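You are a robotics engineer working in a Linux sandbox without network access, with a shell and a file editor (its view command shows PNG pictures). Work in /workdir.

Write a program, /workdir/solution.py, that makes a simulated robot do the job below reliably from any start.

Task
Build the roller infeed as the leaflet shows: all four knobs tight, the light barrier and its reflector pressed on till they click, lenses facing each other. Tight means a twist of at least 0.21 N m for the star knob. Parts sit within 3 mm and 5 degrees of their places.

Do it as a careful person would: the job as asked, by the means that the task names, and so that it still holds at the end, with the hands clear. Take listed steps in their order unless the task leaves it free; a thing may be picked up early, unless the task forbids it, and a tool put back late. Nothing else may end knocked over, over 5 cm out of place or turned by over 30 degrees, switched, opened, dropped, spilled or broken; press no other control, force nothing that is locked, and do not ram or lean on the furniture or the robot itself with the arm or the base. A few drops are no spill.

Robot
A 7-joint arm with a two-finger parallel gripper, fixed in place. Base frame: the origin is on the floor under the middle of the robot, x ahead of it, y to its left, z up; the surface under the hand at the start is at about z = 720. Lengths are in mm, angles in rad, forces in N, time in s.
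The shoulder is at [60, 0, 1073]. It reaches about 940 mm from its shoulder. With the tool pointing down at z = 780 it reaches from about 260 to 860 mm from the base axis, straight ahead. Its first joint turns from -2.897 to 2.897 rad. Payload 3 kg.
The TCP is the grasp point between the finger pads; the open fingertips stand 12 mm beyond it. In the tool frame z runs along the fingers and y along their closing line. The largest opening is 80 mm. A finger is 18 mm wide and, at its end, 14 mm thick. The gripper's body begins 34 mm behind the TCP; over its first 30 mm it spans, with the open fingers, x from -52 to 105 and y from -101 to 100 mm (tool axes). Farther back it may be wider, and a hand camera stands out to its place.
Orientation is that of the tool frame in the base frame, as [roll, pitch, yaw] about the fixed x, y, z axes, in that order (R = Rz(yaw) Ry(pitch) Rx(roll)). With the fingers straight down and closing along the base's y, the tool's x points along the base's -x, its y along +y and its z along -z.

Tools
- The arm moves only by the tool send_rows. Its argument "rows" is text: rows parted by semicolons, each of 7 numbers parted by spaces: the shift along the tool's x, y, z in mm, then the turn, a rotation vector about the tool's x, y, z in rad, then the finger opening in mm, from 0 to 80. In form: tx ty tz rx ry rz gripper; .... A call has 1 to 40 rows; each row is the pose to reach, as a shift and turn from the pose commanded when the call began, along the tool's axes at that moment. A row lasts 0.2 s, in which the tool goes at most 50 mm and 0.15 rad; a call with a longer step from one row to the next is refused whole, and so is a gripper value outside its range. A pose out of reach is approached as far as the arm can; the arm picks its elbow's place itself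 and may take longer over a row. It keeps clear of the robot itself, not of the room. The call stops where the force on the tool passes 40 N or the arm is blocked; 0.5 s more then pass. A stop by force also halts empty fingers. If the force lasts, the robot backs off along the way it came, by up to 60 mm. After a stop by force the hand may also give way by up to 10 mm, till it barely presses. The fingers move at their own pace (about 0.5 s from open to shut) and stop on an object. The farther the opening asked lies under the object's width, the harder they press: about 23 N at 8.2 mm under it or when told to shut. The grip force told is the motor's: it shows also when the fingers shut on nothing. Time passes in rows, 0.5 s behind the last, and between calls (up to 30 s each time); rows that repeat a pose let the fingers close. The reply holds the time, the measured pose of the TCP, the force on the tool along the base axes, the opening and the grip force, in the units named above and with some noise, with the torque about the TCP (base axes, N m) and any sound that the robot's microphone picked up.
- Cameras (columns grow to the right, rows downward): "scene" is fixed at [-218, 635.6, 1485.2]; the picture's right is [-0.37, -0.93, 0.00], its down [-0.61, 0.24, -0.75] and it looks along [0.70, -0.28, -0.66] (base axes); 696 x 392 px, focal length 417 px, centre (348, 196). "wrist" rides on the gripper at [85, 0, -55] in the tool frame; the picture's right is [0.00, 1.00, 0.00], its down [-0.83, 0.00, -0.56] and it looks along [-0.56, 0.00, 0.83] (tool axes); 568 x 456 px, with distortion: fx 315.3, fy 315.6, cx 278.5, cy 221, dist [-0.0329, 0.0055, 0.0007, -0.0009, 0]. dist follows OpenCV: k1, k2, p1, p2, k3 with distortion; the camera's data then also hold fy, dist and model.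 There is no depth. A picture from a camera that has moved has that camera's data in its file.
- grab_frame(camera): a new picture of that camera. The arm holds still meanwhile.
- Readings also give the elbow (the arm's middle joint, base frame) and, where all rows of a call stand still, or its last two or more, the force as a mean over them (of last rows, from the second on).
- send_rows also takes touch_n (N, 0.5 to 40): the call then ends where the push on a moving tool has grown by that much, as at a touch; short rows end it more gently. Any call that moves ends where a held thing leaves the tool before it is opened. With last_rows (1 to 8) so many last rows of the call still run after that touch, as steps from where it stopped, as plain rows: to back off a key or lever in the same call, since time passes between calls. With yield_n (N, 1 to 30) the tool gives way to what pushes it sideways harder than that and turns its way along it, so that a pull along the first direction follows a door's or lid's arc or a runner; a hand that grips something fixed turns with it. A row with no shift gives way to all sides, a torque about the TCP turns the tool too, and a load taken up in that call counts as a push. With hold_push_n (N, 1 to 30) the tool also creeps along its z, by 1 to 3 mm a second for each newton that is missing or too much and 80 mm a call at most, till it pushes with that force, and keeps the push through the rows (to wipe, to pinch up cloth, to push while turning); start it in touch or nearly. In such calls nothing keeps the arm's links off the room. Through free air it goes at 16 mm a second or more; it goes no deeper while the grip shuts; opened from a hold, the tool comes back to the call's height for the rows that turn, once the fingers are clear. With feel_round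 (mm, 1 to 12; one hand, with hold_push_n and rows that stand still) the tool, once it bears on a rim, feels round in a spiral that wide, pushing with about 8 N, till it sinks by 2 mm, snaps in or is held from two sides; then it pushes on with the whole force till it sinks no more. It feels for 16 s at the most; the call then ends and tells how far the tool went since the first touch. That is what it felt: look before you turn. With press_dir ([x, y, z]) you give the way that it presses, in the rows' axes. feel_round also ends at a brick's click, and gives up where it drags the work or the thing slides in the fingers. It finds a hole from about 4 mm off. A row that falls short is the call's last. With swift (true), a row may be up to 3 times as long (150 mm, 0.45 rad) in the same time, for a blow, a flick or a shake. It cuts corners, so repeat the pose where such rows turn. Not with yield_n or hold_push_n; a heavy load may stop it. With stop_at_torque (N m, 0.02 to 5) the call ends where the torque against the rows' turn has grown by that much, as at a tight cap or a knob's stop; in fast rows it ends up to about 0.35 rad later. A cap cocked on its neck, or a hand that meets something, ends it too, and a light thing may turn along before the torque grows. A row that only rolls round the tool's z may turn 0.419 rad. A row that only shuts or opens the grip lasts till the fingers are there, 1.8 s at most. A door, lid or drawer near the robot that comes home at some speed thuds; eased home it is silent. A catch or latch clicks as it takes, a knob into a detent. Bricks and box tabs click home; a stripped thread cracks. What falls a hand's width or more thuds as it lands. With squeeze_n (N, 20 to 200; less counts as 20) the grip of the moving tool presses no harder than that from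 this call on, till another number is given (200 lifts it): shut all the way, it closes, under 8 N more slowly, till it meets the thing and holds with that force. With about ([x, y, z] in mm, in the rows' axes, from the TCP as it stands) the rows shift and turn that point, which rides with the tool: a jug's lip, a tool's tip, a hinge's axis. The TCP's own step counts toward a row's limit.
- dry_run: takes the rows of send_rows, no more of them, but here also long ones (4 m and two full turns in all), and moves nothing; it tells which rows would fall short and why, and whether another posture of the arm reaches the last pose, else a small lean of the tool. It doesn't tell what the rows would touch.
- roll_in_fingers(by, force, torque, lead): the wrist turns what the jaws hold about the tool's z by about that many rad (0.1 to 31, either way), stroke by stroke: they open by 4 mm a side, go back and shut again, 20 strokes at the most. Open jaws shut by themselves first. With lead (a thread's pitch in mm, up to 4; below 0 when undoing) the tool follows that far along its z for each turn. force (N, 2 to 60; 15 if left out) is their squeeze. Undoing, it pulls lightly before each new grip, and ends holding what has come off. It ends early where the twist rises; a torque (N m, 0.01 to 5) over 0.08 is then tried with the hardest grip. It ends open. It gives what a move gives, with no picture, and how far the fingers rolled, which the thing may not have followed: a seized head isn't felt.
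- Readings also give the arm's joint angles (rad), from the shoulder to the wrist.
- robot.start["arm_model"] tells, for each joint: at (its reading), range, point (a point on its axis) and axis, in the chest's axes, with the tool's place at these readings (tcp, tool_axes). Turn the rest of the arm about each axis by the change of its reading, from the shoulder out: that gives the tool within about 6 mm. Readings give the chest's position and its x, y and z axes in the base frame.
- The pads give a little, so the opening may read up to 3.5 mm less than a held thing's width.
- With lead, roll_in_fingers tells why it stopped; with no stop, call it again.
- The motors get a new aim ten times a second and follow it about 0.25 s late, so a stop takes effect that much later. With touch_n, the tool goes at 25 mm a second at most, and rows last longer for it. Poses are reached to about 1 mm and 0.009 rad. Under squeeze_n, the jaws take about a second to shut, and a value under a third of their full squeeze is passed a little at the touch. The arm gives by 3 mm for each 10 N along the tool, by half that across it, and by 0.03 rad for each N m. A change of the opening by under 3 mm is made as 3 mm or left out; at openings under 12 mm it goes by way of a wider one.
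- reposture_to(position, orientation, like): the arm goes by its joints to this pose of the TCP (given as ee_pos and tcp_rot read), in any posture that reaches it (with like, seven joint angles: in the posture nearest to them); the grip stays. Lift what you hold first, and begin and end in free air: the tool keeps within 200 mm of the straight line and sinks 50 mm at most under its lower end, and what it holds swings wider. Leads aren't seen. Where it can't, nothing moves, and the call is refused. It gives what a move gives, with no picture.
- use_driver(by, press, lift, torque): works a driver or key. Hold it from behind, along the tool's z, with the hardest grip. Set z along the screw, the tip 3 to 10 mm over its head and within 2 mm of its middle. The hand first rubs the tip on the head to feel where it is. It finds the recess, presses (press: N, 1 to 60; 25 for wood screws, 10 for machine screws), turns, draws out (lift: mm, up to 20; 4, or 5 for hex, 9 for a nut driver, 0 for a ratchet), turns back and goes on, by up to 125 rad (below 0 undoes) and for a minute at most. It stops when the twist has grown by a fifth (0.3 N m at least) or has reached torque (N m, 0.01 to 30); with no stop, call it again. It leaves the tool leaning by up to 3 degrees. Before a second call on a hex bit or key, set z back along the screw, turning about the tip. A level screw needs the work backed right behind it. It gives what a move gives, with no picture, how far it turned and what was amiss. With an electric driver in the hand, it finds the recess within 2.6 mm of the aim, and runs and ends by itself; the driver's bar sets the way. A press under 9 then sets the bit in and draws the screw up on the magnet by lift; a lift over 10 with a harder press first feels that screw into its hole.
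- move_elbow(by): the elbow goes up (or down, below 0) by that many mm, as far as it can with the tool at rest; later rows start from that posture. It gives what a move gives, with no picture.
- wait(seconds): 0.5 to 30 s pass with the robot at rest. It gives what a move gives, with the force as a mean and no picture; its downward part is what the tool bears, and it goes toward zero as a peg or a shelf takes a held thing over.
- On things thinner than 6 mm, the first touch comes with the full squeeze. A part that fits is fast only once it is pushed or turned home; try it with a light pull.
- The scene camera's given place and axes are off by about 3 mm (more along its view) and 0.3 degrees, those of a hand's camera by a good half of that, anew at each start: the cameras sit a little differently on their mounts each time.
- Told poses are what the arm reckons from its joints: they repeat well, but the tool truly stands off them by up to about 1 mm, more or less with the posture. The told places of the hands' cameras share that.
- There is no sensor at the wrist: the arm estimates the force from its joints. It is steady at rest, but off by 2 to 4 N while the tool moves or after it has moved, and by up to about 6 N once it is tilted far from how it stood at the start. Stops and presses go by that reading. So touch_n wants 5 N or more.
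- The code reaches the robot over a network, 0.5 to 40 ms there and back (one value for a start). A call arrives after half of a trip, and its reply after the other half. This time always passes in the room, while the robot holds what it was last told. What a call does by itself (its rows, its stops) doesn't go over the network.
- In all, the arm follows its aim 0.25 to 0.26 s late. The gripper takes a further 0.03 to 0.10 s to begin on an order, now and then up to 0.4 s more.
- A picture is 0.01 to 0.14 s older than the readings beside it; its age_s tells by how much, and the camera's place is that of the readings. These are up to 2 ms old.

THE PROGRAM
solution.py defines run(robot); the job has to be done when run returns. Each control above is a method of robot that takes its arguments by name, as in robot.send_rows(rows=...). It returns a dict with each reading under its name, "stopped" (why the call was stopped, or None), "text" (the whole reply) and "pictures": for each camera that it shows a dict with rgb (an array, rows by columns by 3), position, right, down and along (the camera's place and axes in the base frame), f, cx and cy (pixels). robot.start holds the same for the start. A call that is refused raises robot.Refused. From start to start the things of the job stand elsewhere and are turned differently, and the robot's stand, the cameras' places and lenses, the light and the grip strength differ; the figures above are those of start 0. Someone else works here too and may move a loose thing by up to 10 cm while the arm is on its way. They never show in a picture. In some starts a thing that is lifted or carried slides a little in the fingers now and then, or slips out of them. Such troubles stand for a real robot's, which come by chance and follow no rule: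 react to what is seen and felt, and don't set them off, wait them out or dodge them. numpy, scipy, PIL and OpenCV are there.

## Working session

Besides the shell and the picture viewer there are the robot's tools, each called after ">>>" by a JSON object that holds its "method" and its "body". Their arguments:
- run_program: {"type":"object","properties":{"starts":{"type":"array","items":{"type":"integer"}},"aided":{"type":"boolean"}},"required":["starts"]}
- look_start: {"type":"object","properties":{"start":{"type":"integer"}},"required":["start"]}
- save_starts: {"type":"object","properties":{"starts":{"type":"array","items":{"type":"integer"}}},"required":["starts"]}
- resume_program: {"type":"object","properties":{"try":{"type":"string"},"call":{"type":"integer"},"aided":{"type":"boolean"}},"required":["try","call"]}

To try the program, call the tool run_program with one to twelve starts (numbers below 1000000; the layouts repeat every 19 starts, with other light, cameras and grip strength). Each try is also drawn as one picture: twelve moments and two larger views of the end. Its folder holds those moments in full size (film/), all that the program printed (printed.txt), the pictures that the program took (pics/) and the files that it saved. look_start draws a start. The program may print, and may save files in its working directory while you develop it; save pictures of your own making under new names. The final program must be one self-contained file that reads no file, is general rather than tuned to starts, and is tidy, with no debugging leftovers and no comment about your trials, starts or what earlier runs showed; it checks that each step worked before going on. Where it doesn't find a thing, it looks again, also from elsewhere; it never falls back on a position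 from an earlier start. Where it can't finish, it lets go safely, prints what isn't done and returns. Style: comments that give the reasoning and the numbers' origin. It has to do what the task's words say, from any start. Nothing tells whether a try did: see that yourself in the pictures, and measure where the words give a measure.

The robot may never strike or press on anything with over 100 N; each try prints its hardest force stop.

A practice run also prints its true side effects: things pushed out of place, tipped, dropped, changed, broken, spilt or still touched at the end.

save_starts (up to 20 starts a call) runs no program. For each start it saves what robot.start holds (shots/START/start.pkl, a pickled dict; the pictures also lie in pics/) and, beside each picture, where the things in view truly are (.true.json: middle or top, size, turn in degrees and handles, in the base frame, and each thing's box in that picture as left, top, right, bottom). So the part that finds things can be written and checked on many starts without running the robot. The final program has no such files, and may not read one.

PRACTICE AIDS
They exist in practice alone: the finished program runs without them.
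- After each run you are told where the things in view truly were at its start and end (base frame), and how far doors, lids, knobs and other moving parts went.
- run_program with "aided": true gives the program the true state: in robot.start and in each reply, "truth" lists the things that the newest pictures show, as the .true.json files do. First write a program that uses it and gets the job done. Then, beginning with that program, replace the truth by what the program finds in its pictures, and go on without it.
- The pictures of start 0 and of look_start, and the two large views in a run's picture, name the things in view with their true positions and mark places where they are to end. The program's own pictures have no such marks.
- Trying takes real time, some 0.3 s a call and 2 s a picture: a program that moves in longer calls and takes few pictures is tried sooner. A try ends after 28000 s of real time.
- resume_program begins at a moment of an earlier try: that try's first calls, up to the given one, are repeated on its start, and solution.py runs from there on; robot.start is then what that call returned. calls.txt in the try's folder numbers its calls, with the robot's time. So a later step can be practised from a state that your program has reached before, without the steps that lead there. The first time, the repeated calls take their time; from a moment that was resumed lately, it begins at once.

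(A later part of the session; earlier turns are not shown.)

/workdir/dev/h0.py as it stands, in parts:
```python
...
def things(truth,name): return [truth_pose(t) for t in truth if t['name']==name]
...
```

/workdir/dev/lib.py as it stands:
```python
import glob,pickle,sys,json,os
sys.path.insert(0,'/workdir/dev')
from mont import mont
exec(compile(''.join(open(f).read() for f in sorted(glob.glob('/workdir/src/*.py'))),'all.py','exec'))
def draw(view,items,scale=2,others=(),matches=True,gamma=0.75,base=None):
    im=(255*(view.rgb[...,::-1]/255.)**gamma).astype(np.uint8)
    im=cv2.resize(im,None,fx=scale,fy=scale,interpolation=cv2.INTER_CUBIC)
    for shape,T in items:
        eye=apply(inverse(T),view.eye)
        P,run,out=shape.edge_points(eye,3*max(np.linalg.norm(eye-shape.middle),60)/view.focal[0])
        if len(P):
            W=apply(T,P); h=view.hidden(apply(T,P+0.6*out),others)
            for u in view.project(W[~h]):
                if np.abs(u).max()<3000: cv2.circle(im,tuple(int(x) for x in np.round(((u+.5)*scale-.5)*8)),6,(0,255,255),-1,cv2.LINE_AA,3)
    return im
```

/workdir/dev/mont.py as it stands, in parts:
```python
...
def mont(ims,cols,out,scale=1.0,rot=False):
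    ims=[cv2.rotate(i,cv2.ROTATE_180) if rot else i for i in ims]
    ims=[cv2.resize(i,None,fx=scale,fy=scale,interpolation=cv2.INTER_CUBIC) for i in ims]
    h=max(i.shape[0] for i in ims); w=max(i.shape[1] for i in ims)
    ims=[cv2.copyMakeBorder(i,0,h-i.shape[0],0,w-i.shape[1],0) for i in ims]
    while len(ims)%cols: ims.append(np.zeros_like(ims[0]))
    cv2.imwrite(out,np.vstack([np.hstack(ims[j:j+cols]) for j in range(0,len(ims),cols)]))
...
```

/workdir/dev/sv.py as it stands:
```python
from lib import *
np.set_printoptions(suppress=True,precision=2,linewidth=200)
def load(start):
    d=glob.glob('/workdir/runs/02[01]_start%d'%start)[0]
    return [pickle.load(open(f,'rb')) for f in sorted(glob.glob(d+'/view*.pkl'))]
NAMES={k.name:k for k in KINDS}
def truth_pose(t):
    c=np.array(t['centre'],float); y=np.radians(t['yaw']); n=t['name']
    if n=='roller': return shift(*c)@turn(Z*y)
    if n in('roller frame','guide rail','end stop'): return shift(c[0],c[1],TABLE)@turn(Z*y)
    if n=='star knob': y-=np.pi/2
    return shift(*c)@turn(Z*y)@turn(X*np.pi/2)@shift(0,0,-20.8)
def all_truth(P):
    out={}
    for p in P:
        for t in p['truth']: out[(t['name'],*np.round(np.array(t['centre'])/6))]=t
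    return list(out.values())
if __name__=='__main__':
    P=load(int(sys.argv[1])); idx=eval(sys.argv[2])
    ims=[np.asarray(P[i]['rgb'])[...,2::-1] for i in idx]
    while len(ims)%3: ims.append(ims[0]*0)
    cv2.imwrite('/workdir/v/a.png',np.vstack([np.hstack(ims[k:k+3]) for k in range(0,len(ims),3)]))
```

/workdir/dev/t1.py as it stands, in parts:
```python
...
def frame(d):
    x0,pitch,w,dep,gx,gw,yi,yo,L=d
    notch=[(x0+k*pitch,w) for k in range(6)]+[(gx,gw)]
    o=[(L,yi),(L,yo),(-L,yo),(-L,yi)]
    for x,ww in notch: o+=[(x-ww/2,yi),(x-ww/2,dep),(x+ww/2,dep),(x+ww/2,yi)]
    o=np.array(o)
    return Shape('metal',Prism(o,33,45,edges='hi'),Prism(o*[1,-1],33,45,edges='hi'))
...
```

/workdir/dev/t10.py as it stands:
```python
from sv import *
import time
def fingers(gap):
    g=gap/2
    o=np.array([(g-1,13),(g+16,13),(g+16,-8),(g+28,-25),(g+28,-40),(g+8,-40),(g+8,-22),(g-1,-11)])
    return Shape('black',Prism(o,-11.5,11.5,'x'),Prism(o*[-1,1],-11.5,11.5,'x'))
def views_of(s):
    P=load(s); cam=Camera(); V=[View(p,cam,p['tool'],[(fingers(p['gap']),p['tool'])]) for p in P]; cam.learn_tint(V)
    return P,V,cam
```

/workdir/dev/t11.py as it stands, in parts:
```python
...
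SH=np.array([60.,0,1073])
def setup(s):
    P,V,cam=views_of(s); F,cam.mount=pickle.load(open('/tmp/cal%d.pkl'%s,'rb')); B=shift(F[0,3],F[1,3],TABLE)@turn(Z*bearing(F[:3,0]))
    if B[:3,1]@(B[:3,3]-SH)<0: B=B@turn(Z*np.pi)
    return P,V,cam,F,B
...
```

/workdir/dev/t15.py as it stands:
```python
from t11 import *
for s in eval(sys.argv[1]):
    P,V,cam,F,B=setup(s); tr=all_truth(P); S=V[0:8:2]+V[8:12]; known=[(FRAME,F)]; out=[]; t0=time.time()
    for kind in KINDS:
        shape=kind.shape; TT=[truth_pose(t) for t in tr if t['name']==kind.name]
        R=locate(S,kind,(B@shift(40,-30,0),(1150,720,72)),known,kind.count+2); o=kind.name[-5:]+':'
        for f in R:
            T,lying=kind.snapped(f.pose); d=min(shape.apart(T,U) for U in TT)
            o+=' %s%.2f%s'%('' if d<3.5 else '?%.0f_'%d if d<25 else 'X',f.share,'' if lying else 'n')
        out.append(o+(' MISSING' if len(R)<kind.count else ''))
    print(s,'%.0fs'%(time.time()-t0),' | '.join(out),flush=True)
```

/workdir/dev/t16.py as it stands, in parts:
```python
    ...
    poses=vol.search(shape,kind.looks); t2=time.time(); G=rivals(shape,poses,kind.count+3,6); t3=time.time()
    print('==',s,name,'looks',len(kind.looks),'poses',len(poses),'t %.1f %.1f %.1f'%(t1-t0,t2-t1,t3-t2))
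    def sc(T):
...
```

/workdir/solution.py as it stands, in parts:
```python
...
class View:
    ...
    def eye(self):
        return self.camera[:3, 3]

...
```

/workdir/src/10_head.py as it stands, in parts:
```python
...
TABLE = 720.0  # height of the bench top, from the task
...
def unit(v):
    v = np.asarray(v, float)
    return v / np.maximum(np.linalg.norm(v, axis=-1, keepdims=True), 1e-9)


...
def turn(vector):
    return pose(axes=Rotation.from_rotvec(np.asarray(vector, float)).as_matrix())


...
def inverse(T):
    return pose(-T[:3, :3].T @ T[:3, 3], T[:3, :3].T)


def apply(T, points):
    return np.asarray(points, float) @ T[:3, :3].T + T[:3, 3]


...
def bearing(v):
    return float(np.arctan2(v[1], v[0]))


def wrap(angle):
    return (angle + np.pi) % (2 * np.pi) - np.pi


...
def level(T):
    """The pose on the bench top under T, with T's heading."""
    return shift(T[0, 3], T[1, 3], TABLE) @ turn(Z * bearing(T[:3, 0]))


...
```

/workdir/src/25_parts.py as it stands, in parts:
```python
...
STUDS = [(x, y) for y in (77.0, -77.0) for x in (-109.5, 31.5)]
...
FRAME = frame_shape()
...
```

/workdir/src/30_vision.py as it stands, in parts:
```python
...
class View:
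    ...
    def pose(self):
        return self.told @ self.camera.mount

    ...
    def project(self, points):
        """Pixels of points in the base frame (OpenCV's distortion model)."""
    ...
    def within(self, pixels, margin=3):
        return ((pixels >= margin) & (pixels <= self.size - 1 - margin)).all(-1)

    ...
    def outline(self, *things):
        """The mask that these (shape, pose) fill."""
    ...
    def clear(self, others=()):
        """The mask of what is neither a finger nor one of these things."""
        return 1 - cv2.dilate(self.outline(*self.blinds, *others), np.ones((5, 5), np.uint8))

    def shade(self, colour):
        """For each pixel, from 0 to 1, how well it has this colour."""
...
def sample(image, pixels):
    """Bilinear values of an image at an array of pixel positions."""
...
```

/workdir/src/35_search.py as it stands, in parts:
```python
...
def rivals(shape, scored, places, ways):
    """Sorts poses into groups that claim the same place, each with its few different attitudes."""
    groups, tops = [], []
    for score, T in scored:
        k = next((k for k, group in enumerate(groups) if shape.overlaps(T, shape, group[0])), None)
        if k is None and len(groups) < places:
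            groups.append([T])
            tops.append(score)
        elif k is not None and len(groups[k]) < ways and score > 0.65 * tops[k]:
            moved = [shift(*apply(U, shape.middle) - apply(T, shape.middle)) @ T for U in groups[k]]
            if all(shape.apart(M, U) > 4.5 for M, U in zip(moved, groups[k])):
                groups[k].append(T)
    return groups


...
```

```bash
cd /workdir; sed -i 's/if all(shape.apart(M, U) > 4.5 for/if all(shape.apart(M, U) > 0.09 * shape.radius for/' src/35_search.py; cd dev; sed -i "s/for kind in KINDS:/for kind in [NAMES[n] for n in sys.argv[2:]] or KINDS:/" t15.py;  python t15.py 'range(20,30)' 'star knob' 'guide rail' > /tmp/a1 & python t15.py 'range(30,39)' 'star knob' 'guide rail' > /tmp/a2; wait; cat /tmp/a1 /tmp/a2; cat t13.py h0.py m9.py k1.py
```

```text
20 16s  knob: 0.85 0.79 0.79 0.77 |  rail: 0.97 0.87
21 13s  knob: 0.91 0.90 0.86 0.84 |  rail: 0.98 X0.65
22 11s  knob: 0.87 0.85 0.84 0.84 |  rail: 0.97 0.92
23 11s  knob: 0.90 0.89 0.88 0.87 |  rail: 0.92 0.91
24 13s  knob: 0.89 0.87 0.84 0.82 |  rail: 0.97 0.92
25 12s  knob: 0.97 0.91 0.90 0.83 |  rail: 0.97 0.88
26 15s  knob: 0.91 0.90 0.88 0.85 |  rail: 0.93 0.92
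27 11s  knob: 0.90 0.85 0.85 0.83 |  rail: 0.97 0.90
28 10s  knob: 0.87 0.86 0.83 0.80 |  rail: 0.97 0.92
29 11s  knob: 0.90 0.90 0.87 0.84 |  rail: 0.99 0.92
30 12s  knob: 0.88 0.87 0.84 0.83 |  rail: 0.99 0.97
31 11s  knob: 0.88 0.83 0.78 0.77 |  rail: 0.92 0.91
32 13s  knob: 0.90 0.89 0.86 0.81 |  rail: 0.96 0.86
33 15s  knob: 0.93 0.88 0.87 0.86 |  rail: 0.90 0.85
34 11s  knob: 0.94 0.93 0.85 0.83 |  rail: 0.98 0.94
35 13s  knob: 0.89 0.88 0.87 0.82 |  rail: 0.94 0.87
36 13s  knob: 0.95 0.87 0.85 0.80 |  rail: 0.93 0.93
37 13s  knob: 0.91 0.88 0.78 0.78 |  rail: 0.90 0.86
38 14s  knob: 0.86 0.85 0.84 0.78 |  rail: 0.95 ?5_0.64n
from t11 import *
def stereo(left,right):
    """points seen in both"""
    w,h=left.size; f=left.focal[0]
    base=right.eye-left.eye; x=unit(base); y=unit(np.cross(left.pose[:3,2],x)); axes=np.c_[x,y,np.cross(x,y)]
    u,v=np.meshgrid(np.arange(w)-w/2,np.arange(h)-h/2); rays=np.dstack([u/f,v/f,np.ones(u.shape)])@axes.T
    ims=[];ok=[]
    for view in (left,right):
        px=view.project(view.eye+100*rays)
        ims.append(sample(cv2.GaussianBlur(view.tones[...,0],(0,0),0.7),px).astype(np.uint8)); ok.append(view.within(px)&(sample(cv2.erode(view.clear(),np.ones((15,15))),px)>0))
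    pad=[cv2.copyMakeBorder(i,0,0,64,0,cv2.BORDER_REPLICATE) for i in ims]
    d=cv2.StereoSGBM_create(0,64,7,P1=200,P2=1600,disp12MaxDiff=1,uniquenessRatio=15,speckleWindowSize=150,speckleRange=1,mode=cv2.STEREO_SGBM_MODE_HH).compute(*pad)[:,64:]/16
    tex=np.abs(cv2.Sobel(ims[0],cv2.CV_32F,1,0))/8
    good=(d>5)&ok[0]&(tex>float(sys.argv[2]))&(sample(ok[1].astype(np.uint8),np.dstack([u+w/2-d,v+h/2]))>0)
    return left.eye+rays[good]*(f*np.linalg.norm(base)/d[good])[:,None]
ims=[]
for s in eval(sys.argv[1]):
    P,V,cam,F,B=setup(s); t0=time.time()
    pts=np.vstack([stereo(V[k],V[k+1]) for k in (0,2,4,6)]); p=apply(inverse(B),pts)
    H=np.full((350,650),-50.); i=((p[:,1]+300)/2).astype(int); j=((p[:,0]+600)/2).astype(int); ok=(i>=0)&(i<350)&(j>=0)&(j<650)
    np.maximum.at(H,(i[ok],j[ok]),p[ok,2]); im=cv2.applyColorMap((H.clip(0,300)*255/300).astype(np.uint8),cv2.COLORMAP_TURBO); im[H<-20]=0
    ims.append(im[::-1].copy()); print(s,time.time()-t0,len(pts))
mont(ims,3,'/workdir/v/a.png')

# ---- quick harness for mechanics tests ----
import pickle
def down(heading, lean=0.0):
    return turn(Z*heading) @ turn(-Y*lean) @ pose(axes=np.diag([-1.,1,-1]))
def fingers(gap):
    g=gap/2
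    o=np.array([(g-1,13),(g+16,13),(g+16,-8),(g+28,-25),(g+28,-40),(g+8,-40),(g+8,-22),(g-1,-11)])
    return Shape('black',Prism(o,-11.5,11.5,'x'),Prism(o*[-1,1],-11.5,11.5,'x'))
SH=np.array([60.,0,1073])
class Arm:
    def __init__(s,robot):
        s.r=robot; s.note(robot.start); s.aim=s.tool.copy(); s.opening=80 if s.gap>75 else 0; s.views=[]; s.mount=np.eye(4); s.f=open('log.txt','w')
    def note(s,o,tag=''):
        s.last=o; s.tool=pose(o['ee_pos'],Rotation.from_euler('xyz',o['tcp_rot']).as_matrix()); s.gap=o['finger_gap']
        if hasattr(s,'f'): s.f.write('--- '+tag+'\n'+o['text']+'\n'); s.f.flush()
        return o
    def say(s,tag):
        o=s.last; print(tag,'p',o['ee_pos'],'F',o['force'],'T',o['ft_torque'],'gap',o['finger_gap'],o['grip_force'],'stop',o['stopped'])
    def follow(s,poses,**kw):
        for k in range(0,len(poses),40):
            ch=poses[k:k+40]
            rows=';'.join(' '.join('%.4f'%x for x in (*six_of(inverse(s.aim)@T),s.opening)) for T in ch)
            o=s.note(s.r.send_rows(rows=rows,**kw),str(kw)); s.aim=ch[-1]
            e=six_of(inverse(s.aim)@s.tool)
            if o['stopped'] or 'hold_push_n' in kw or np.abs(e[:3]).max()>15:
                s.aim=s.tool.copy(); break
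        return o
    def line(s,T,mm=40,rad=0.13,hold=1,**kw):
        d=six_of(inverse(s.aim)@T); n=int(max(1,np.ceil(max(np.linalg.norm(d[:3])/mm,np.linalg.norm(d[3:])/rad))))
        return s.follow([s.aim@nudge(d*k/n) for k in range(1,n+1)]+[T]*hold,**kw)
    def coords(s,T):
        b=bearing(T[:3,3]-SH); L=turn(-Z*b)@pose(axes=T[:3,:3]); ax=np.cross(-Z,L[:3,2]); tilt=unit(ax)*angle_between(-Z,L[:3,2])
        h=bearing(-(turn(-tilt)@L)[:3,0]); h=wrap(h-0.785)+0.785
        return np.r_[T[:3,3],tilt[:2],h]
    def at(s,c):
        b=bearing(c[:3]-SH); return shift(*c[:3])@turn(Z*b)@turn([c[3],c[4],0])@down(c[5])
    def go(s,T,**kw):
        a,b=s.coords(s.aim),s.coords(T)
        n=int(max(1,np.ceil(max(np.linalg.norm((b-a)[:3])/35,(np.linalg.norm((b-a)[3:])+abs(bearing(a[:3]-SH)-bearing(b[:3]-SH))*1.5)/0.125))))
        return s.follow([s.at(a+(b-a)*k/n) for k in range(1,n+1)]+[T],**kw)
    def over(s,T,z):
        up=s.aim.copy(); up[2,3]=max(up[2,3],TABLE+z); s.line(up,hold=0) if up[2,3]>s.aim[2,3]+1 else 0
        t=T.copy(); t[2,3]=max(T[2,3],TABLE+z); s.go(t)
        if t[2,3]>T[2,3]+1: s.line(T,mm=20)
    def grip(s,w,**kw):
        s.opening=w; return s.follow([s.aim]*3,**kw)
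    def look(s,tag=''):
        o=s.r.grab_frame(camera='wrist'); p=o['pictures']['wrist']
        v=View(p,told_camera(p)@s.mount,s.tool.copy(),[(fingers(s.gap),s.tool.copy())]); v.truth=o.get('truth'); v.told=told_camera(p)
        s.views.append(dict(p,tool=s.tool.copy(),gap=s.gap,truth=o.get('truth'),tag=tag,mount=s.mount)); pickle.dump(s.views[-1],open('view%03d.pkl'%(len(s.views)-1),'wb'))
        return v
def truth_pose(t):
    c=np.array(t['centre'],float); y=np.radians(t['yaw']); n=t['name']
    if n=='roller': return shift(*c)@turn(Z*y)
    if n in('roller frame','guide rail','end stop'): return shift(c[0],c[1],TABLE)@turn(Z*y)
    if n=='star knob': y-=np.pi/2
    return shift(*c)@turn(Z*y)@turn(X*np.pi/2)@shift(0,0,-20.8)
def things(truth,name): return [truth_pose(t) for t in truth if t['name']==name]
def calibrate(a,F):
    h=bearing(F[:3,1]); V=[]
    for x,y,z,dh,lean in ((0,-20,170,0,0),(0,0,160,-1.57,0),(0,0,150,1.57,0.3),(0,-20,130,3.0,0)):
        a.go(F@shift(x,y,z)@inverse(pose(axes=F[:3,:3]))@down(h+dh,lean)); V.append(a.look('cal'))
    def setc(x):
        for v in V: v.camera=v.told@nudge(x[6:])
        return F@nudge(x[:6])
    x=np.zeros(12)
    for reach in (10,6,4,2,2):
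        T=setc(x); M=[edge_matches(v,FRAME,T,reach) for v in V]
        def res(x):
            T=setc(x); return np.concatenate([misses(v,T,m) for v,m in zip(V,M)])
        x,C=settle(res,x,[5,5,1,.003,.003,.02,3,3,3,.005,.005,.005],0.6*reach)
    print('cal',x.round(4).tolist()); a.mount=nudge(x[6:]); return setc(x)
def upright(T):
    return shift(*T[:3,3])@turn(Z*bearing(T[:3,0]))
np.set_printoptions(suppress=True,precision=3,linewidth=200)
def best_heading(a,T,Gs):
    return min(Gs,key=lambda G:abs(a.coords(T@G)[5]-0.5))
def pick(a,shape,T,G,w,spread=(2,2,.3,.003,.003,.04),z=110,rounds=FINE,up=45):
    for attempt in range(3):
        a.opening=w; a.over(shift(0,0,up)@T@G,z); v=a.look('pre')
        T,q,n=fit([v],shape,T,spread,rounds=rounds); print('fit %.2f %d'%(q,n))
        a.line(shift(0,0,20)@T@G,mm=15); a.line(T@G,mm=8); a.say('down'); a.grip(0); a.say('grip'); H=inverse(a.tool)@T
        H=shift(0,-apply(H,apply(G,[0,0,0]))[1],0)@H
        o=a.line(shift(0,0,25)@a.aim,mm=8); a.say('lift')
        if a.gap>1.5: break
    H=inhand(a,shape,H,a.look('held')); return H
def inhand(a,shape,H,v):
    H2,q,n=fit([v],shape,a.tool@H,[1,.3,1,.01,.04,.01],pivot=a.tool,rounds=FINE); H2=inverse(a.tool)@H2; print('in hand',six_of(H2@inverse(H)),'%.2f'%q,n); return H2
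def align(a,shape,H,F,goal,up,others=(),z=100):
    a.over(shift(0,0,up+4)@F@goal@inverse(H),z); v=a.look('above'); H=inhand(a,shape,H,v)
    F2,q,n=fit([v],FRAME,F,[1,1,.5,.002,.002,.005],rounds=FINE[1:],others=[(shape,a.tool@H)]+[(s,F@t) for s,t in others]); print('frame',six_of(inverse(F)@F2),'%.2f'%q,n)
    a.line(shift(0,0,up)@F2@goal@inverse(H)); print('err',six_of(inverse(F2@goal)@a.tool@H))
    return H,F2
def report(v,*names): print([(t['name'],t['centre'],t['yaw'],t['tilt']) for t in v.truth if t['name'] in names])
F0=np.array([[0.7056670372367996, 0.7085411274776087, 0.0018716918005406446, 572.6945983234699], [-0.7085435301296363, 0.7056633360247776, 0.0023069681000667825, 393.64462858575376], [0.0003137974986964609, -0.0029541264598436988, 0.9999955873242585, 720.4340381357036], [0.0, 0.0, 0.0, 1.0]])
M0=np.array([[0.9999784601378083, -0.004342299445864431, -0.00492175740362494, -0.43818300415300965], [0.0043440691517463575, 0.9999905036088375, 0.00034893459069418493, 1.5631331285735177], [0.004920195486211613, -0.00037030752920065384, 0.9999878272002671, 0.10276671306135376], [0.0, 0.0, 0.0, 1.0]])
def T0(name,c,yaw): return truth_pose(dict(name=name,centre=c,yaw=yaw))
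def slant(point,al):
    z=-(np.cos(al)*Y+np.sin(al)*Z); x=np.cos(al)*Z-np.sin(al)*Y
    return pose(point,np.c_[x,np.cross(z,x),z])
def stand(a,shape,H,spot,b):
    pass; Hi=inverse(H)
    S=shift(*spot,TABLE)@turn(Z*(b-bearing(Hi[:3,2])))
    t=a.aim.copy(); t[2,3]=TABLE+90; a.line(t); a.go(shift(0,0,45)@S@Hi); a.line(shift(0,0,12)@S@Hi,mm=12); v=a.look('stand'); H=inhand(a,shape,H,v); Hi=inverse(H)
    S=shift(*spot,TABLE)@turn(Z*(b-bearing(Hi[:3,2])))
    a.line(shift(0,0,5)@S@Hi); a.line(shift(0,0,-3)@S@Hi,mm=1.5,touch_n=5); a.say('touch'); print('err',six_of(inverse(S)@a.tool@H))
    a.grip(a.gap+14); a.say('open'); a.line(a.aim@shift(0,0,-25),mm=8); v=a.look('stood'); a.line(shift(0,0,50)@a.aim)
    return S
F19=np.array([[0.7025912144009416, 0.7115917605880141, 0.00165882785745419, 573.7151798816158], [-0.7115936910412194, 0.7025890871391995, 0.0017301743379687655, 393.97934577712635], [6.570345318958181e-05, -0.002396016727126645, 0.9999971273893238, 720.8559996178274], [0.0, 0.0, 0.0, 1.0]])
M19=np.array([[0.9999694626284532, -0.007709656806978062, -0.0012786721553584514, 0.7017832368990247], [0.007713426551276795, 0.9999658407324963, 0.002969919020723985, 2.677995322847858], [0.0012557314204599487, -0.0029796912709569062, 0.9999947722756001, -3.587630183832963], [0.0, 0.0, 0.0, 1.0]])
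CAM=pose([85,0,-54.5],Rotation.from_matrix(np.array([[0,1,0],[-0.8271,0,-0.5621],[-0.5621,0,0.8271]]).T).as_matrix())
def run(robot):
    a=Arm(robot); tr=robot.start['truth']
    if not things(tr,'roller frame'): tr=robot.grab_frame(camera='scene')['truth']
    F=things(tr,'roller frame')[0]
    if F[:3,1]@(F[:3,3]-SH)<0: F=F@turn(Z*np.pi)
    def view(x,y,d,pitch,tag,dh=0):
        P=apply(F,[x,y,0]); h=bearing(P-SH)+dh; R=down(h,pitch-0.597); C=R@CAM
        a.go(shift(*(P-d*C[:3,2]-C[:3,3]))@R); a.look(tag)
    xs=np.array([330,110,-110,-330])
    if apply(inverse(F),a.tool[:3,3])[0]<0: xs=-xs
    a.line(shift(0,0,1060-a.aim[2,3])@a.aim)
    for x in xs:
        view(x,100,470,0.5,'far'); a.line(a.aim@shift(0,30,0)); a.look('far2')
    for x in xs[::-1]: view(x,-150,400,0.1,'near')
    for x,y,d,p,dh in ((0,0,290,.3,0),(0,0,260,.6,-1.57),(0,0,260,.6,0),(0,0,260,.6,1.57),(0,-10,230,.6,3.0)): view(x,y,d,p,'cal',dh)
    a.f.close(); open('log.txt','w')
from lib import *
np.set_printoptions(suppress=True,precision=3,linewidth=200)
s=pickle.load(open('/workdir/shots/0/start.pkl','rb')); m=s['arm_model']; ch=np.array(s['chest position'])
P=np.array(m['point'])+ch; A=unit(m['axis']); at=np.array(m['at']); T0=pose(np.array(m['tcp'])+ch,Rotation.from_matrix(np.array(m['tool_axes']).T).as_matrix())
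def fk(q):
    T=np.eye(4); J=[];
    for p,a,d in zip(P,A,q-at):
        J.append((apply(T,p),T[:3,:3]@a)); T=T@turned_about(np.eye(4),p,a*d)
    T=T@T0
    return T,np.array([np.r_[np.cross(a,T[:3,3]-p)/1000,a] for p,a in J]).T
def track(q,poses,k=0,rest=None,n=3):
    q=np.array(q)
    for G in poses:
        for _ in range(n):
            T,J=fk(q); e=np.r_[(G[:3,3]-T[:3,3])/1000,turn_of(G@inverse(T))]
            Ji=J.T@np.linalg.inv(J@J.T+1e-6*np.eye(6)); q=q+Ji@e
            if k: q=q+k*(np.eye(7)-Ji@J)@(rest-q)
    return q
if __name__=='__main__':
  L=pickle.load(open('/workdir/runs/012_start0/L.pkl','rb'))
  for q0,T,poses,q1,st,txt,tool in L:
    q1=np.array(q1); T1,J=fk(q1); n=np.linalg.svd(J)[2][-1]; n*=np.sign(n[0])
    print(q1,'pinv diff',(track(q0,poses)-q1)@n,'n',n,np.linalg.norm(T1[:3,3]-tool[:3,3]).round(1),st)
```

```bash
cd /workdir; sed -i 's/if all(shape.apart(M, U) > 0.09 \* shape.radius for/if all(shape.apart(M, U) > min(0.09 * shape.radius, 4.5) for/' src/35_search.py; cd dev; cat > t20.py <<'EOF'
from t11 import *
for s in range(20,39):
    P=load(s); F,_=pickle.load(open('/tmp/cal%d.pkl'%s,'rb')); B=level(F)
    if B[:3,1]@(B[:3,3]-SH)<0: B=B@turn(Z*np.pi)
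    tr=all_truth(P); o=[]
    for t in tr:
        if t['name'] not in NAMES and t['name']!='roller frame':
            c=apply(inverse(B),t.get('centre',t.get('top'))); o.append('%s(%.0f %.0f %.0f|%s y%.0f t%s)'%(t['name'],*c,' '.join('%.0f'%x for x in t['size']),np.degrees(wrap(np.radians(t['yaw'])-bearing(B[:3,0]))),t.get('tilt')))
    R=np.array([apply(inverse(B),t['centre']) for t in tr if t['name']=='roller']); d=np.linalg.norm(R[:,None]-R,axis=2)+1e3*np.eye(len(R))
    print(s,'F',F[:2,3].round(),'pitch %.1f'%d.min(),*o)
print(tr[0])
EOF
python t20.py; python t13.py '[20,21,22,23,24,25]' 3
```

```text
20 F [604. -27.] pitch 50.0
21 F [473. 436.] pitch 49.7
22 F [490. 352.] pitch 49.5
23 F [433. 404.] pitch 49.6
24 F [452. 391.] pitch 49.6
25 F [483. 377.] pitch 49.6
26 F [588. 396.] pitch 49.6
27 F [ 291. -472.] pitch 49.8
28 F [ 304. -554.] pitch 49.0
29 F [521. 370.] pitch 49.8
30 F [553. 420.] pitch 50.0
31 F [555. 433.] pitch 49.5
32 F [498. 301.] pitch 49.4
33 F [461. 493.] pitch 49.6
34 F [450. 451.] pitch 49.8
35 F [492. 478.] pitch 49.7
36 F [447. 403.] pitch 49.0
37 F [578. 398.] pitch 49.5
38 F [573. 395.] pitch 50.2
{'name': 'roller frame', 'centre': [574.0, 394.0, 748.0], 'size': [310.0, 180.0, 57.0], 'yaw': -45.0, 'tilt': 0, 'foot_top_z': [720.0, 777.0]}
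20 0.5417952537536621 104137
21 0.5468497276306152 117380
22 0.400738000869751 109688
23 0.5283370018005371 119048
24 0.47884202003479004 107897
25 0.5124976634979248 118451
```

View /workdir/v/a.png

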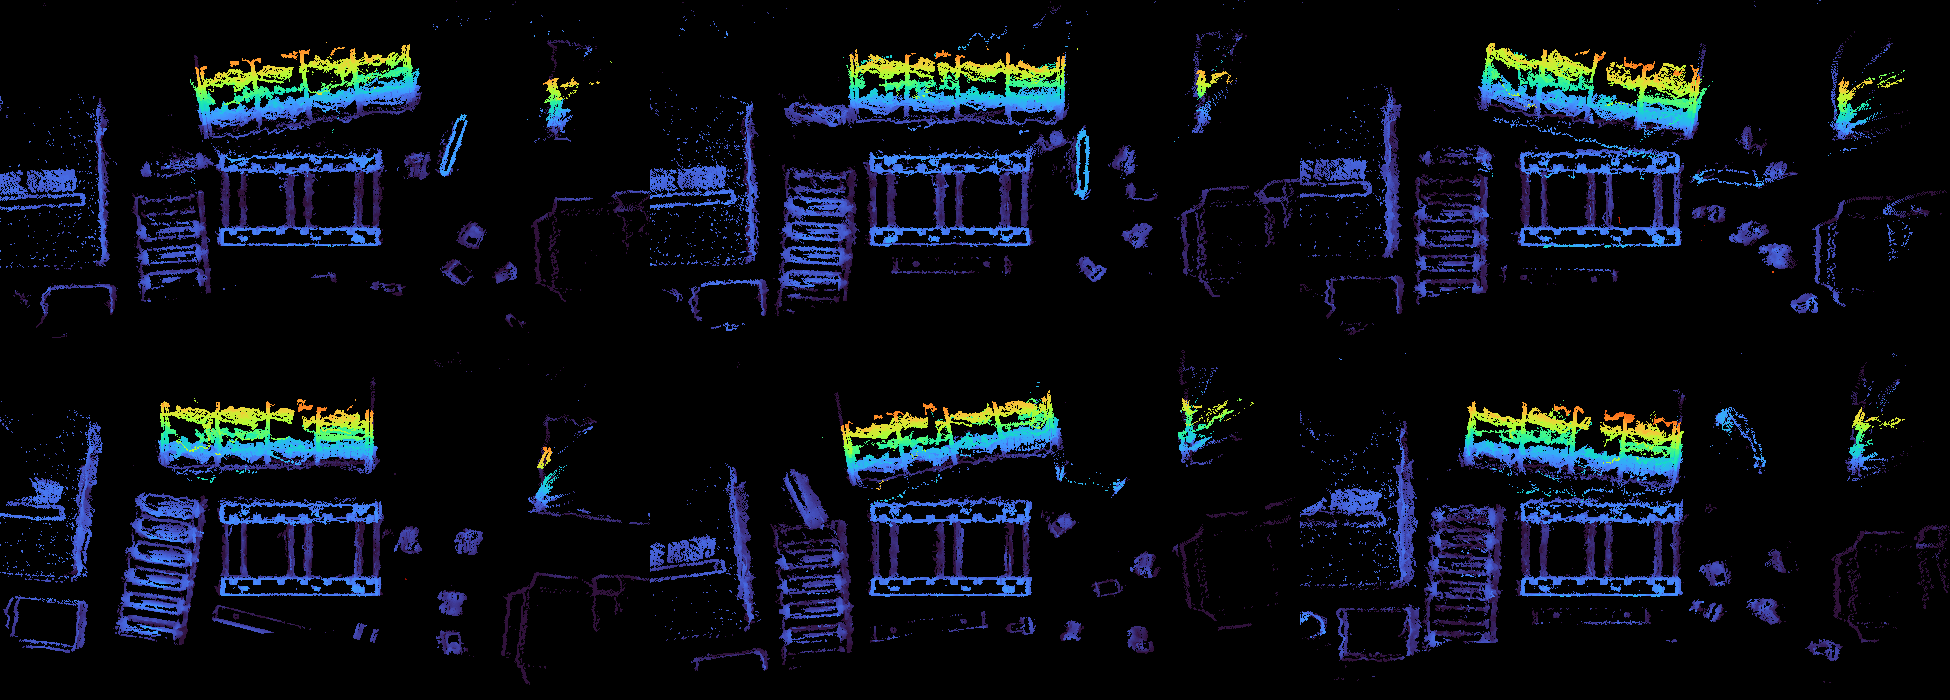

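```bash
cd /workdir/dev; python sv.py 25 '[0,2,4,6,8,11]'; python - <<'EOF'
import cv2
a=cv2.imread('/workdir/v/a.png'); b=cv2.imread('/workdir/shots/6/pics/'+sorted(__import__('os').listdir('/workdir/shots/6/pics'))[1]) 
print(sorted(__import__('os').listdir('/workdir/shots/6/pics')))
EOF
```

```text
['000_scene.json', '000_scene.png', '000_scene.true.json', '000_wrist.json', '000_wrist.png', '000_wrist.true.json']
```

View /workdir/v/a.png

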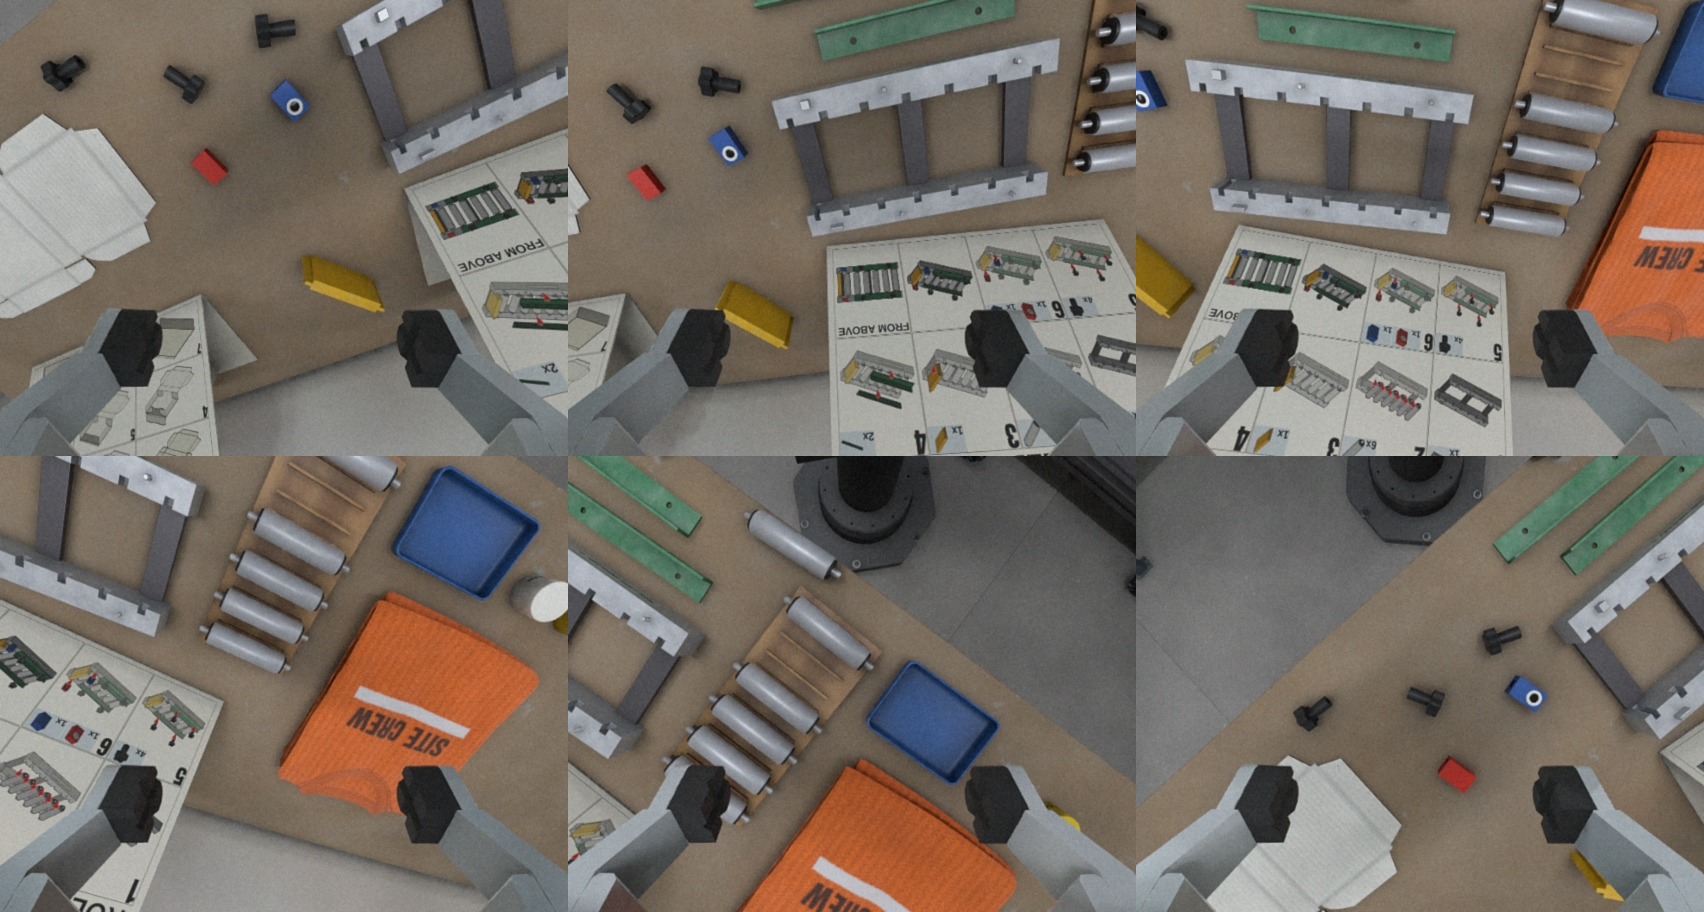

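```bash
cd /workdir; cat > src/38_relief.py <<'EOF'
# ---------------------------------------------------------------------------
# What stands in the way: heights over the bench, on a grid in the base frame.
# ---------------------------------------------------------------------------

CELL = 2.0
GRID_CORNER, GRID_SIZE = np.array([-500.0, -1100.0]), (800, 1100)  # covers all that the arm reaches
GRID = GRID_CORNER + CELL * np.indices(GRID_SIZE, np.float32).transpose(1, 2, 0)
# The leaflets are tents of card. Stereo shows them leaning back by 31 degrees, 262 mm high.
LEAFLET_SLOPE, TALLEST = np.tan(np.radians(59)), 280.0


def cells(points):
    index = np.rint((points[..., :2] - GRID_CORNER) / CELL).astype(int).clip(0, np.array(GRID_SIZE) - 1)
    return index[..., 0], index[..., 1]


def grown(grid, by):
    size = 2 * int(round(by / CELL)) + 1
    form = cv2.MORPH_ELLIPSE if size < 30 else cv2.MORPH_RECT  # wide ellipses are slow
    return cv2.dilate(grid, cv2.getStructuringElement(form, (size, size)))


def stereo(left, right, known):
    """Points on whatever has texture and isn't known, from two views side by side."""
    width, height = left.size
    focal, base = left.focal[0], right.eye - left.eye
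    down = unit(np.cross(left.pose[:3, 2], base))
    u, v = np.meshgrid(np.arange(width), np.arange(height))
    rays = np.dstack([(u - width / 2) / focal, (v - height / 2) / focal, np.ones(u.shape)]) @ np.array(
        [unit(base), down, np.cross(unit(base), down)])
    greys, usable = [], []
    for view in (left, right):
        pixels = view.project(view.eye + 100 * rays)
        greys.append(sample(cv2.GaussianBlur(view.tones[..., 0], (0, 0), 0.7), pixels).astype(np.uint8))
        usable.append(view.within(pixels) & (sample(cv2.erode(view.clear(known), np.ones((11, 11))), pixels) > 0))
    matcher = cv2.StereoSGBM_create(0, 64, 7, P1=200, P2=1600, disp12MaxDiff=1, uniquenessRatio=15,
                                    speckleWindowSize=150, speckleRange=1, mode=cv2.STEREO_SGBM_MODE_HH)
    padded = [cv2.copyMakeBorder(grey, 0, 0, 64, 0, cv2.BORDER_REPLICATE) for grey in greys]
    disparity = matcher.compute(*padded)[:, 64:] / 16
    textured = np.abs(cv2.Sobel(greys[0], cv2.CV_32F, 1, 0)) / 8 > 3  # grey levels a pixel: over the grain
    good = (disparity > 5) & textured & usable[0] & usable[1][v, (u - disparity).astype(int).clip(0, width - 1)]
    return left.eye + rays[good] * (focal * np.linalg.norm(base) / disparity[good])[:, None]


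def bench_behind(views, points, known=(), inset=1):
    """For each point, in how many views the bench's colour, or a known thing, shows there."""
    count = np.zeros(len(points), int)
    for view in views:
        mask = (np.uint8(view.shade("bench") > 0.5) | view.outline(*known)) & view.clear()
        pixels = view.project(points)
        inside = view.within(pixels)
        if inside.any():
            count[inside] += sample(cv2.erode(mask, np.ones((2 * inset + 1,) * 2)), pixels[inside]) > 0
    return count


def leaflet_heights(points, bare):
    """Heights of the leaflets, of which stereo gives only the print.

    Each is the best vote for a foot line. It runs on till the bench shows bare, and what lies
    behind its ridge counts as just as high.
    """
    heights = np.zeros(GRID_SIZE, np.float32)
    points = points[(points[:, 2] > TABLE + 60) & (points[:, 2] < TABLE + TALLEST)][::3]
    while len(points) > 100:
        back = (points[:, 2] - TABLE) / LEAFLET_SLOPE
        votes = []
        for angle in np.radians(np.arange(360)):
            way = np.array([np.cos(angle), np.sin(angle)])
            counts, edges = np.histogram(points[:, :2] @ way - back, 400, (0, 1600))
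            counts = np.convolve(counts, [1, 2, 1], "same") / 2
            votes.append((counts.max(), edges[counts.argmax()] + 2, way))
        count, foot, way = max(votes, key=lambda vote: vote[0])
        if count < 100:
            break
        along = np.array([-way[1], way[0]])
        off, at = np.abs(points[:, :2] @ way - back - foot), points[:, :2] @ along
        line = np.median(at[off < 6]) + np.arange(-450, 451, CELL)
        open_bench = bare[cells(line[:, None] * along + (foot + 25) * way)]
        low = line[(line < line[225]) & open_bench].max(initial=line[0])
        high = line[(line > line[225]) & open_bench].min(initial=line[-1])
        ramp = ((GRID @ way - foot) * LEAFLET_SLOPE).clip(0, TALLEST)
        heights = np.maximum(heights, ramp * (np.abs(GRID @ along - (low + high) / 2) < (high - low) / 2))
        points = points[(off > 25) | (np.abs(at - (low + high) / 2) > (high - low) / 2 + 25) & (off > 6)]
    return heights.astype(np.float32)


def clutter_heights(points):
    """Heights of the other things. A true surface gives several points in each 10 mm cube."""
    points = points[(points[:, 2] > TABLE + 20) & (points[:, 2] < TABLE + TALLEST)]
    _, cube, count = np.unique(points // 10, axis=0, return_inverse=True, return_counts=True)
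    points = points[count[cube] >= 6]
    heights = np.zeros(GRID_SIZE, np.float32)
    np.maximum.at(heights, cells(points), points[:, 2] - TABLE)
    return heights


EOF
cd dev; cat > t21.py <<'EOF'
from t11 import *
ims=[]
for s in eval(sys.argv[1]):
    P,V,cam,F,B=setup(s); t0=time.time(); tr=all_truth(P)
    known=[(FRAME,F)]+[(NAMES[t['name']].shape,truth_pose(t)) for t in tr if t['name'] in NAMES]
    S=V[0:8:2]+V[8:12]
    pts=np.vstack([stereo(V[k],V[k+1],known) for k in (0,2,4,6)]); pts=pts[pts[:,2]>TABLE+15]; n0=len(pts)
    pts=pts[bench_behind(S,pts,known,3)==0]; t1=time.time()
    floor=np.dstack([GRID,np.full(GRID_SIZE,TABLE)]).reshape(-1,3)
    bare=(bench_behind(S,floor)>0).reshape(GRID_SIZE); t2=time.time()
    L=leaflet_heights(pts,bare); t3=time.time(); C=clutter_heights(pts)
    j,i=np.meshgrid(np.arange(650),np.arange(380)); c=cells(apply(B,np.dstack([j*2-600,420-i*2,0*i])))
    H=np.maximum(L,0)[c]; im=cv2.applyColorMap((H.clip(0,300)*255/300).astype(np.uint8),cv2.COLORMAP_TURBO)//2; im[H<1]=0; im[(H<1)&bare[c]]=(70,90,110)
    Cc=grown(C,2)[c]; im2=cv2.applyColorMap((Cc.clip(0,300)*255/300).astype(np.uint8),cv2.COLORMAP_TURBO); m=Cc>grown(L,8)[c]; im[m]=im2[m]
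    stud=[apply(F,[x,y,0]) for x,y in STUDS]
    def room(H):
        g=GRID[H>122]; return min(np.linalg.norm(g-p[:2],axis=1).min() for p in stud)-103 if len(g) else 999
    cv2.putText(im,str(s),(5,20),0,0.7,(255,255,255))
    ims.append(im); print(s,'%.1f %.1f %.1f'%(t1-t0,t2-t1,t3-t2),n0,len(pts),'sweep room %.0f %.0f'%(room(L),room(C)))
mont(ims,3,'/workdir/v/a.png')
EOF
python t21.py 'range(20,29)'
```

```text
20 0.8 0.6 0.1 51410 50889 sweep room 35 16
21 0.8 0.5 0.1 51914 51599 sweep room 51 28
22 0.8 0.4 0.1 55482 53935 sweep room 31 9
23 0.8 0.4 0.1 51591 50507 sweep room 42 22
24 0.7 0.4 0.1 47301 46957 sweep room 35 11
25 0.8 0.5 0.1 56021 54230 sweep room 32 -6
26 0.8 0.5 0.1 47674 46857 sweep room 32 19
27 0.8 0.5 0.1 49643 49361 sweep room 48 27
28 0.7 0.5 0.1 53120 52423 sweep room 17 4
```

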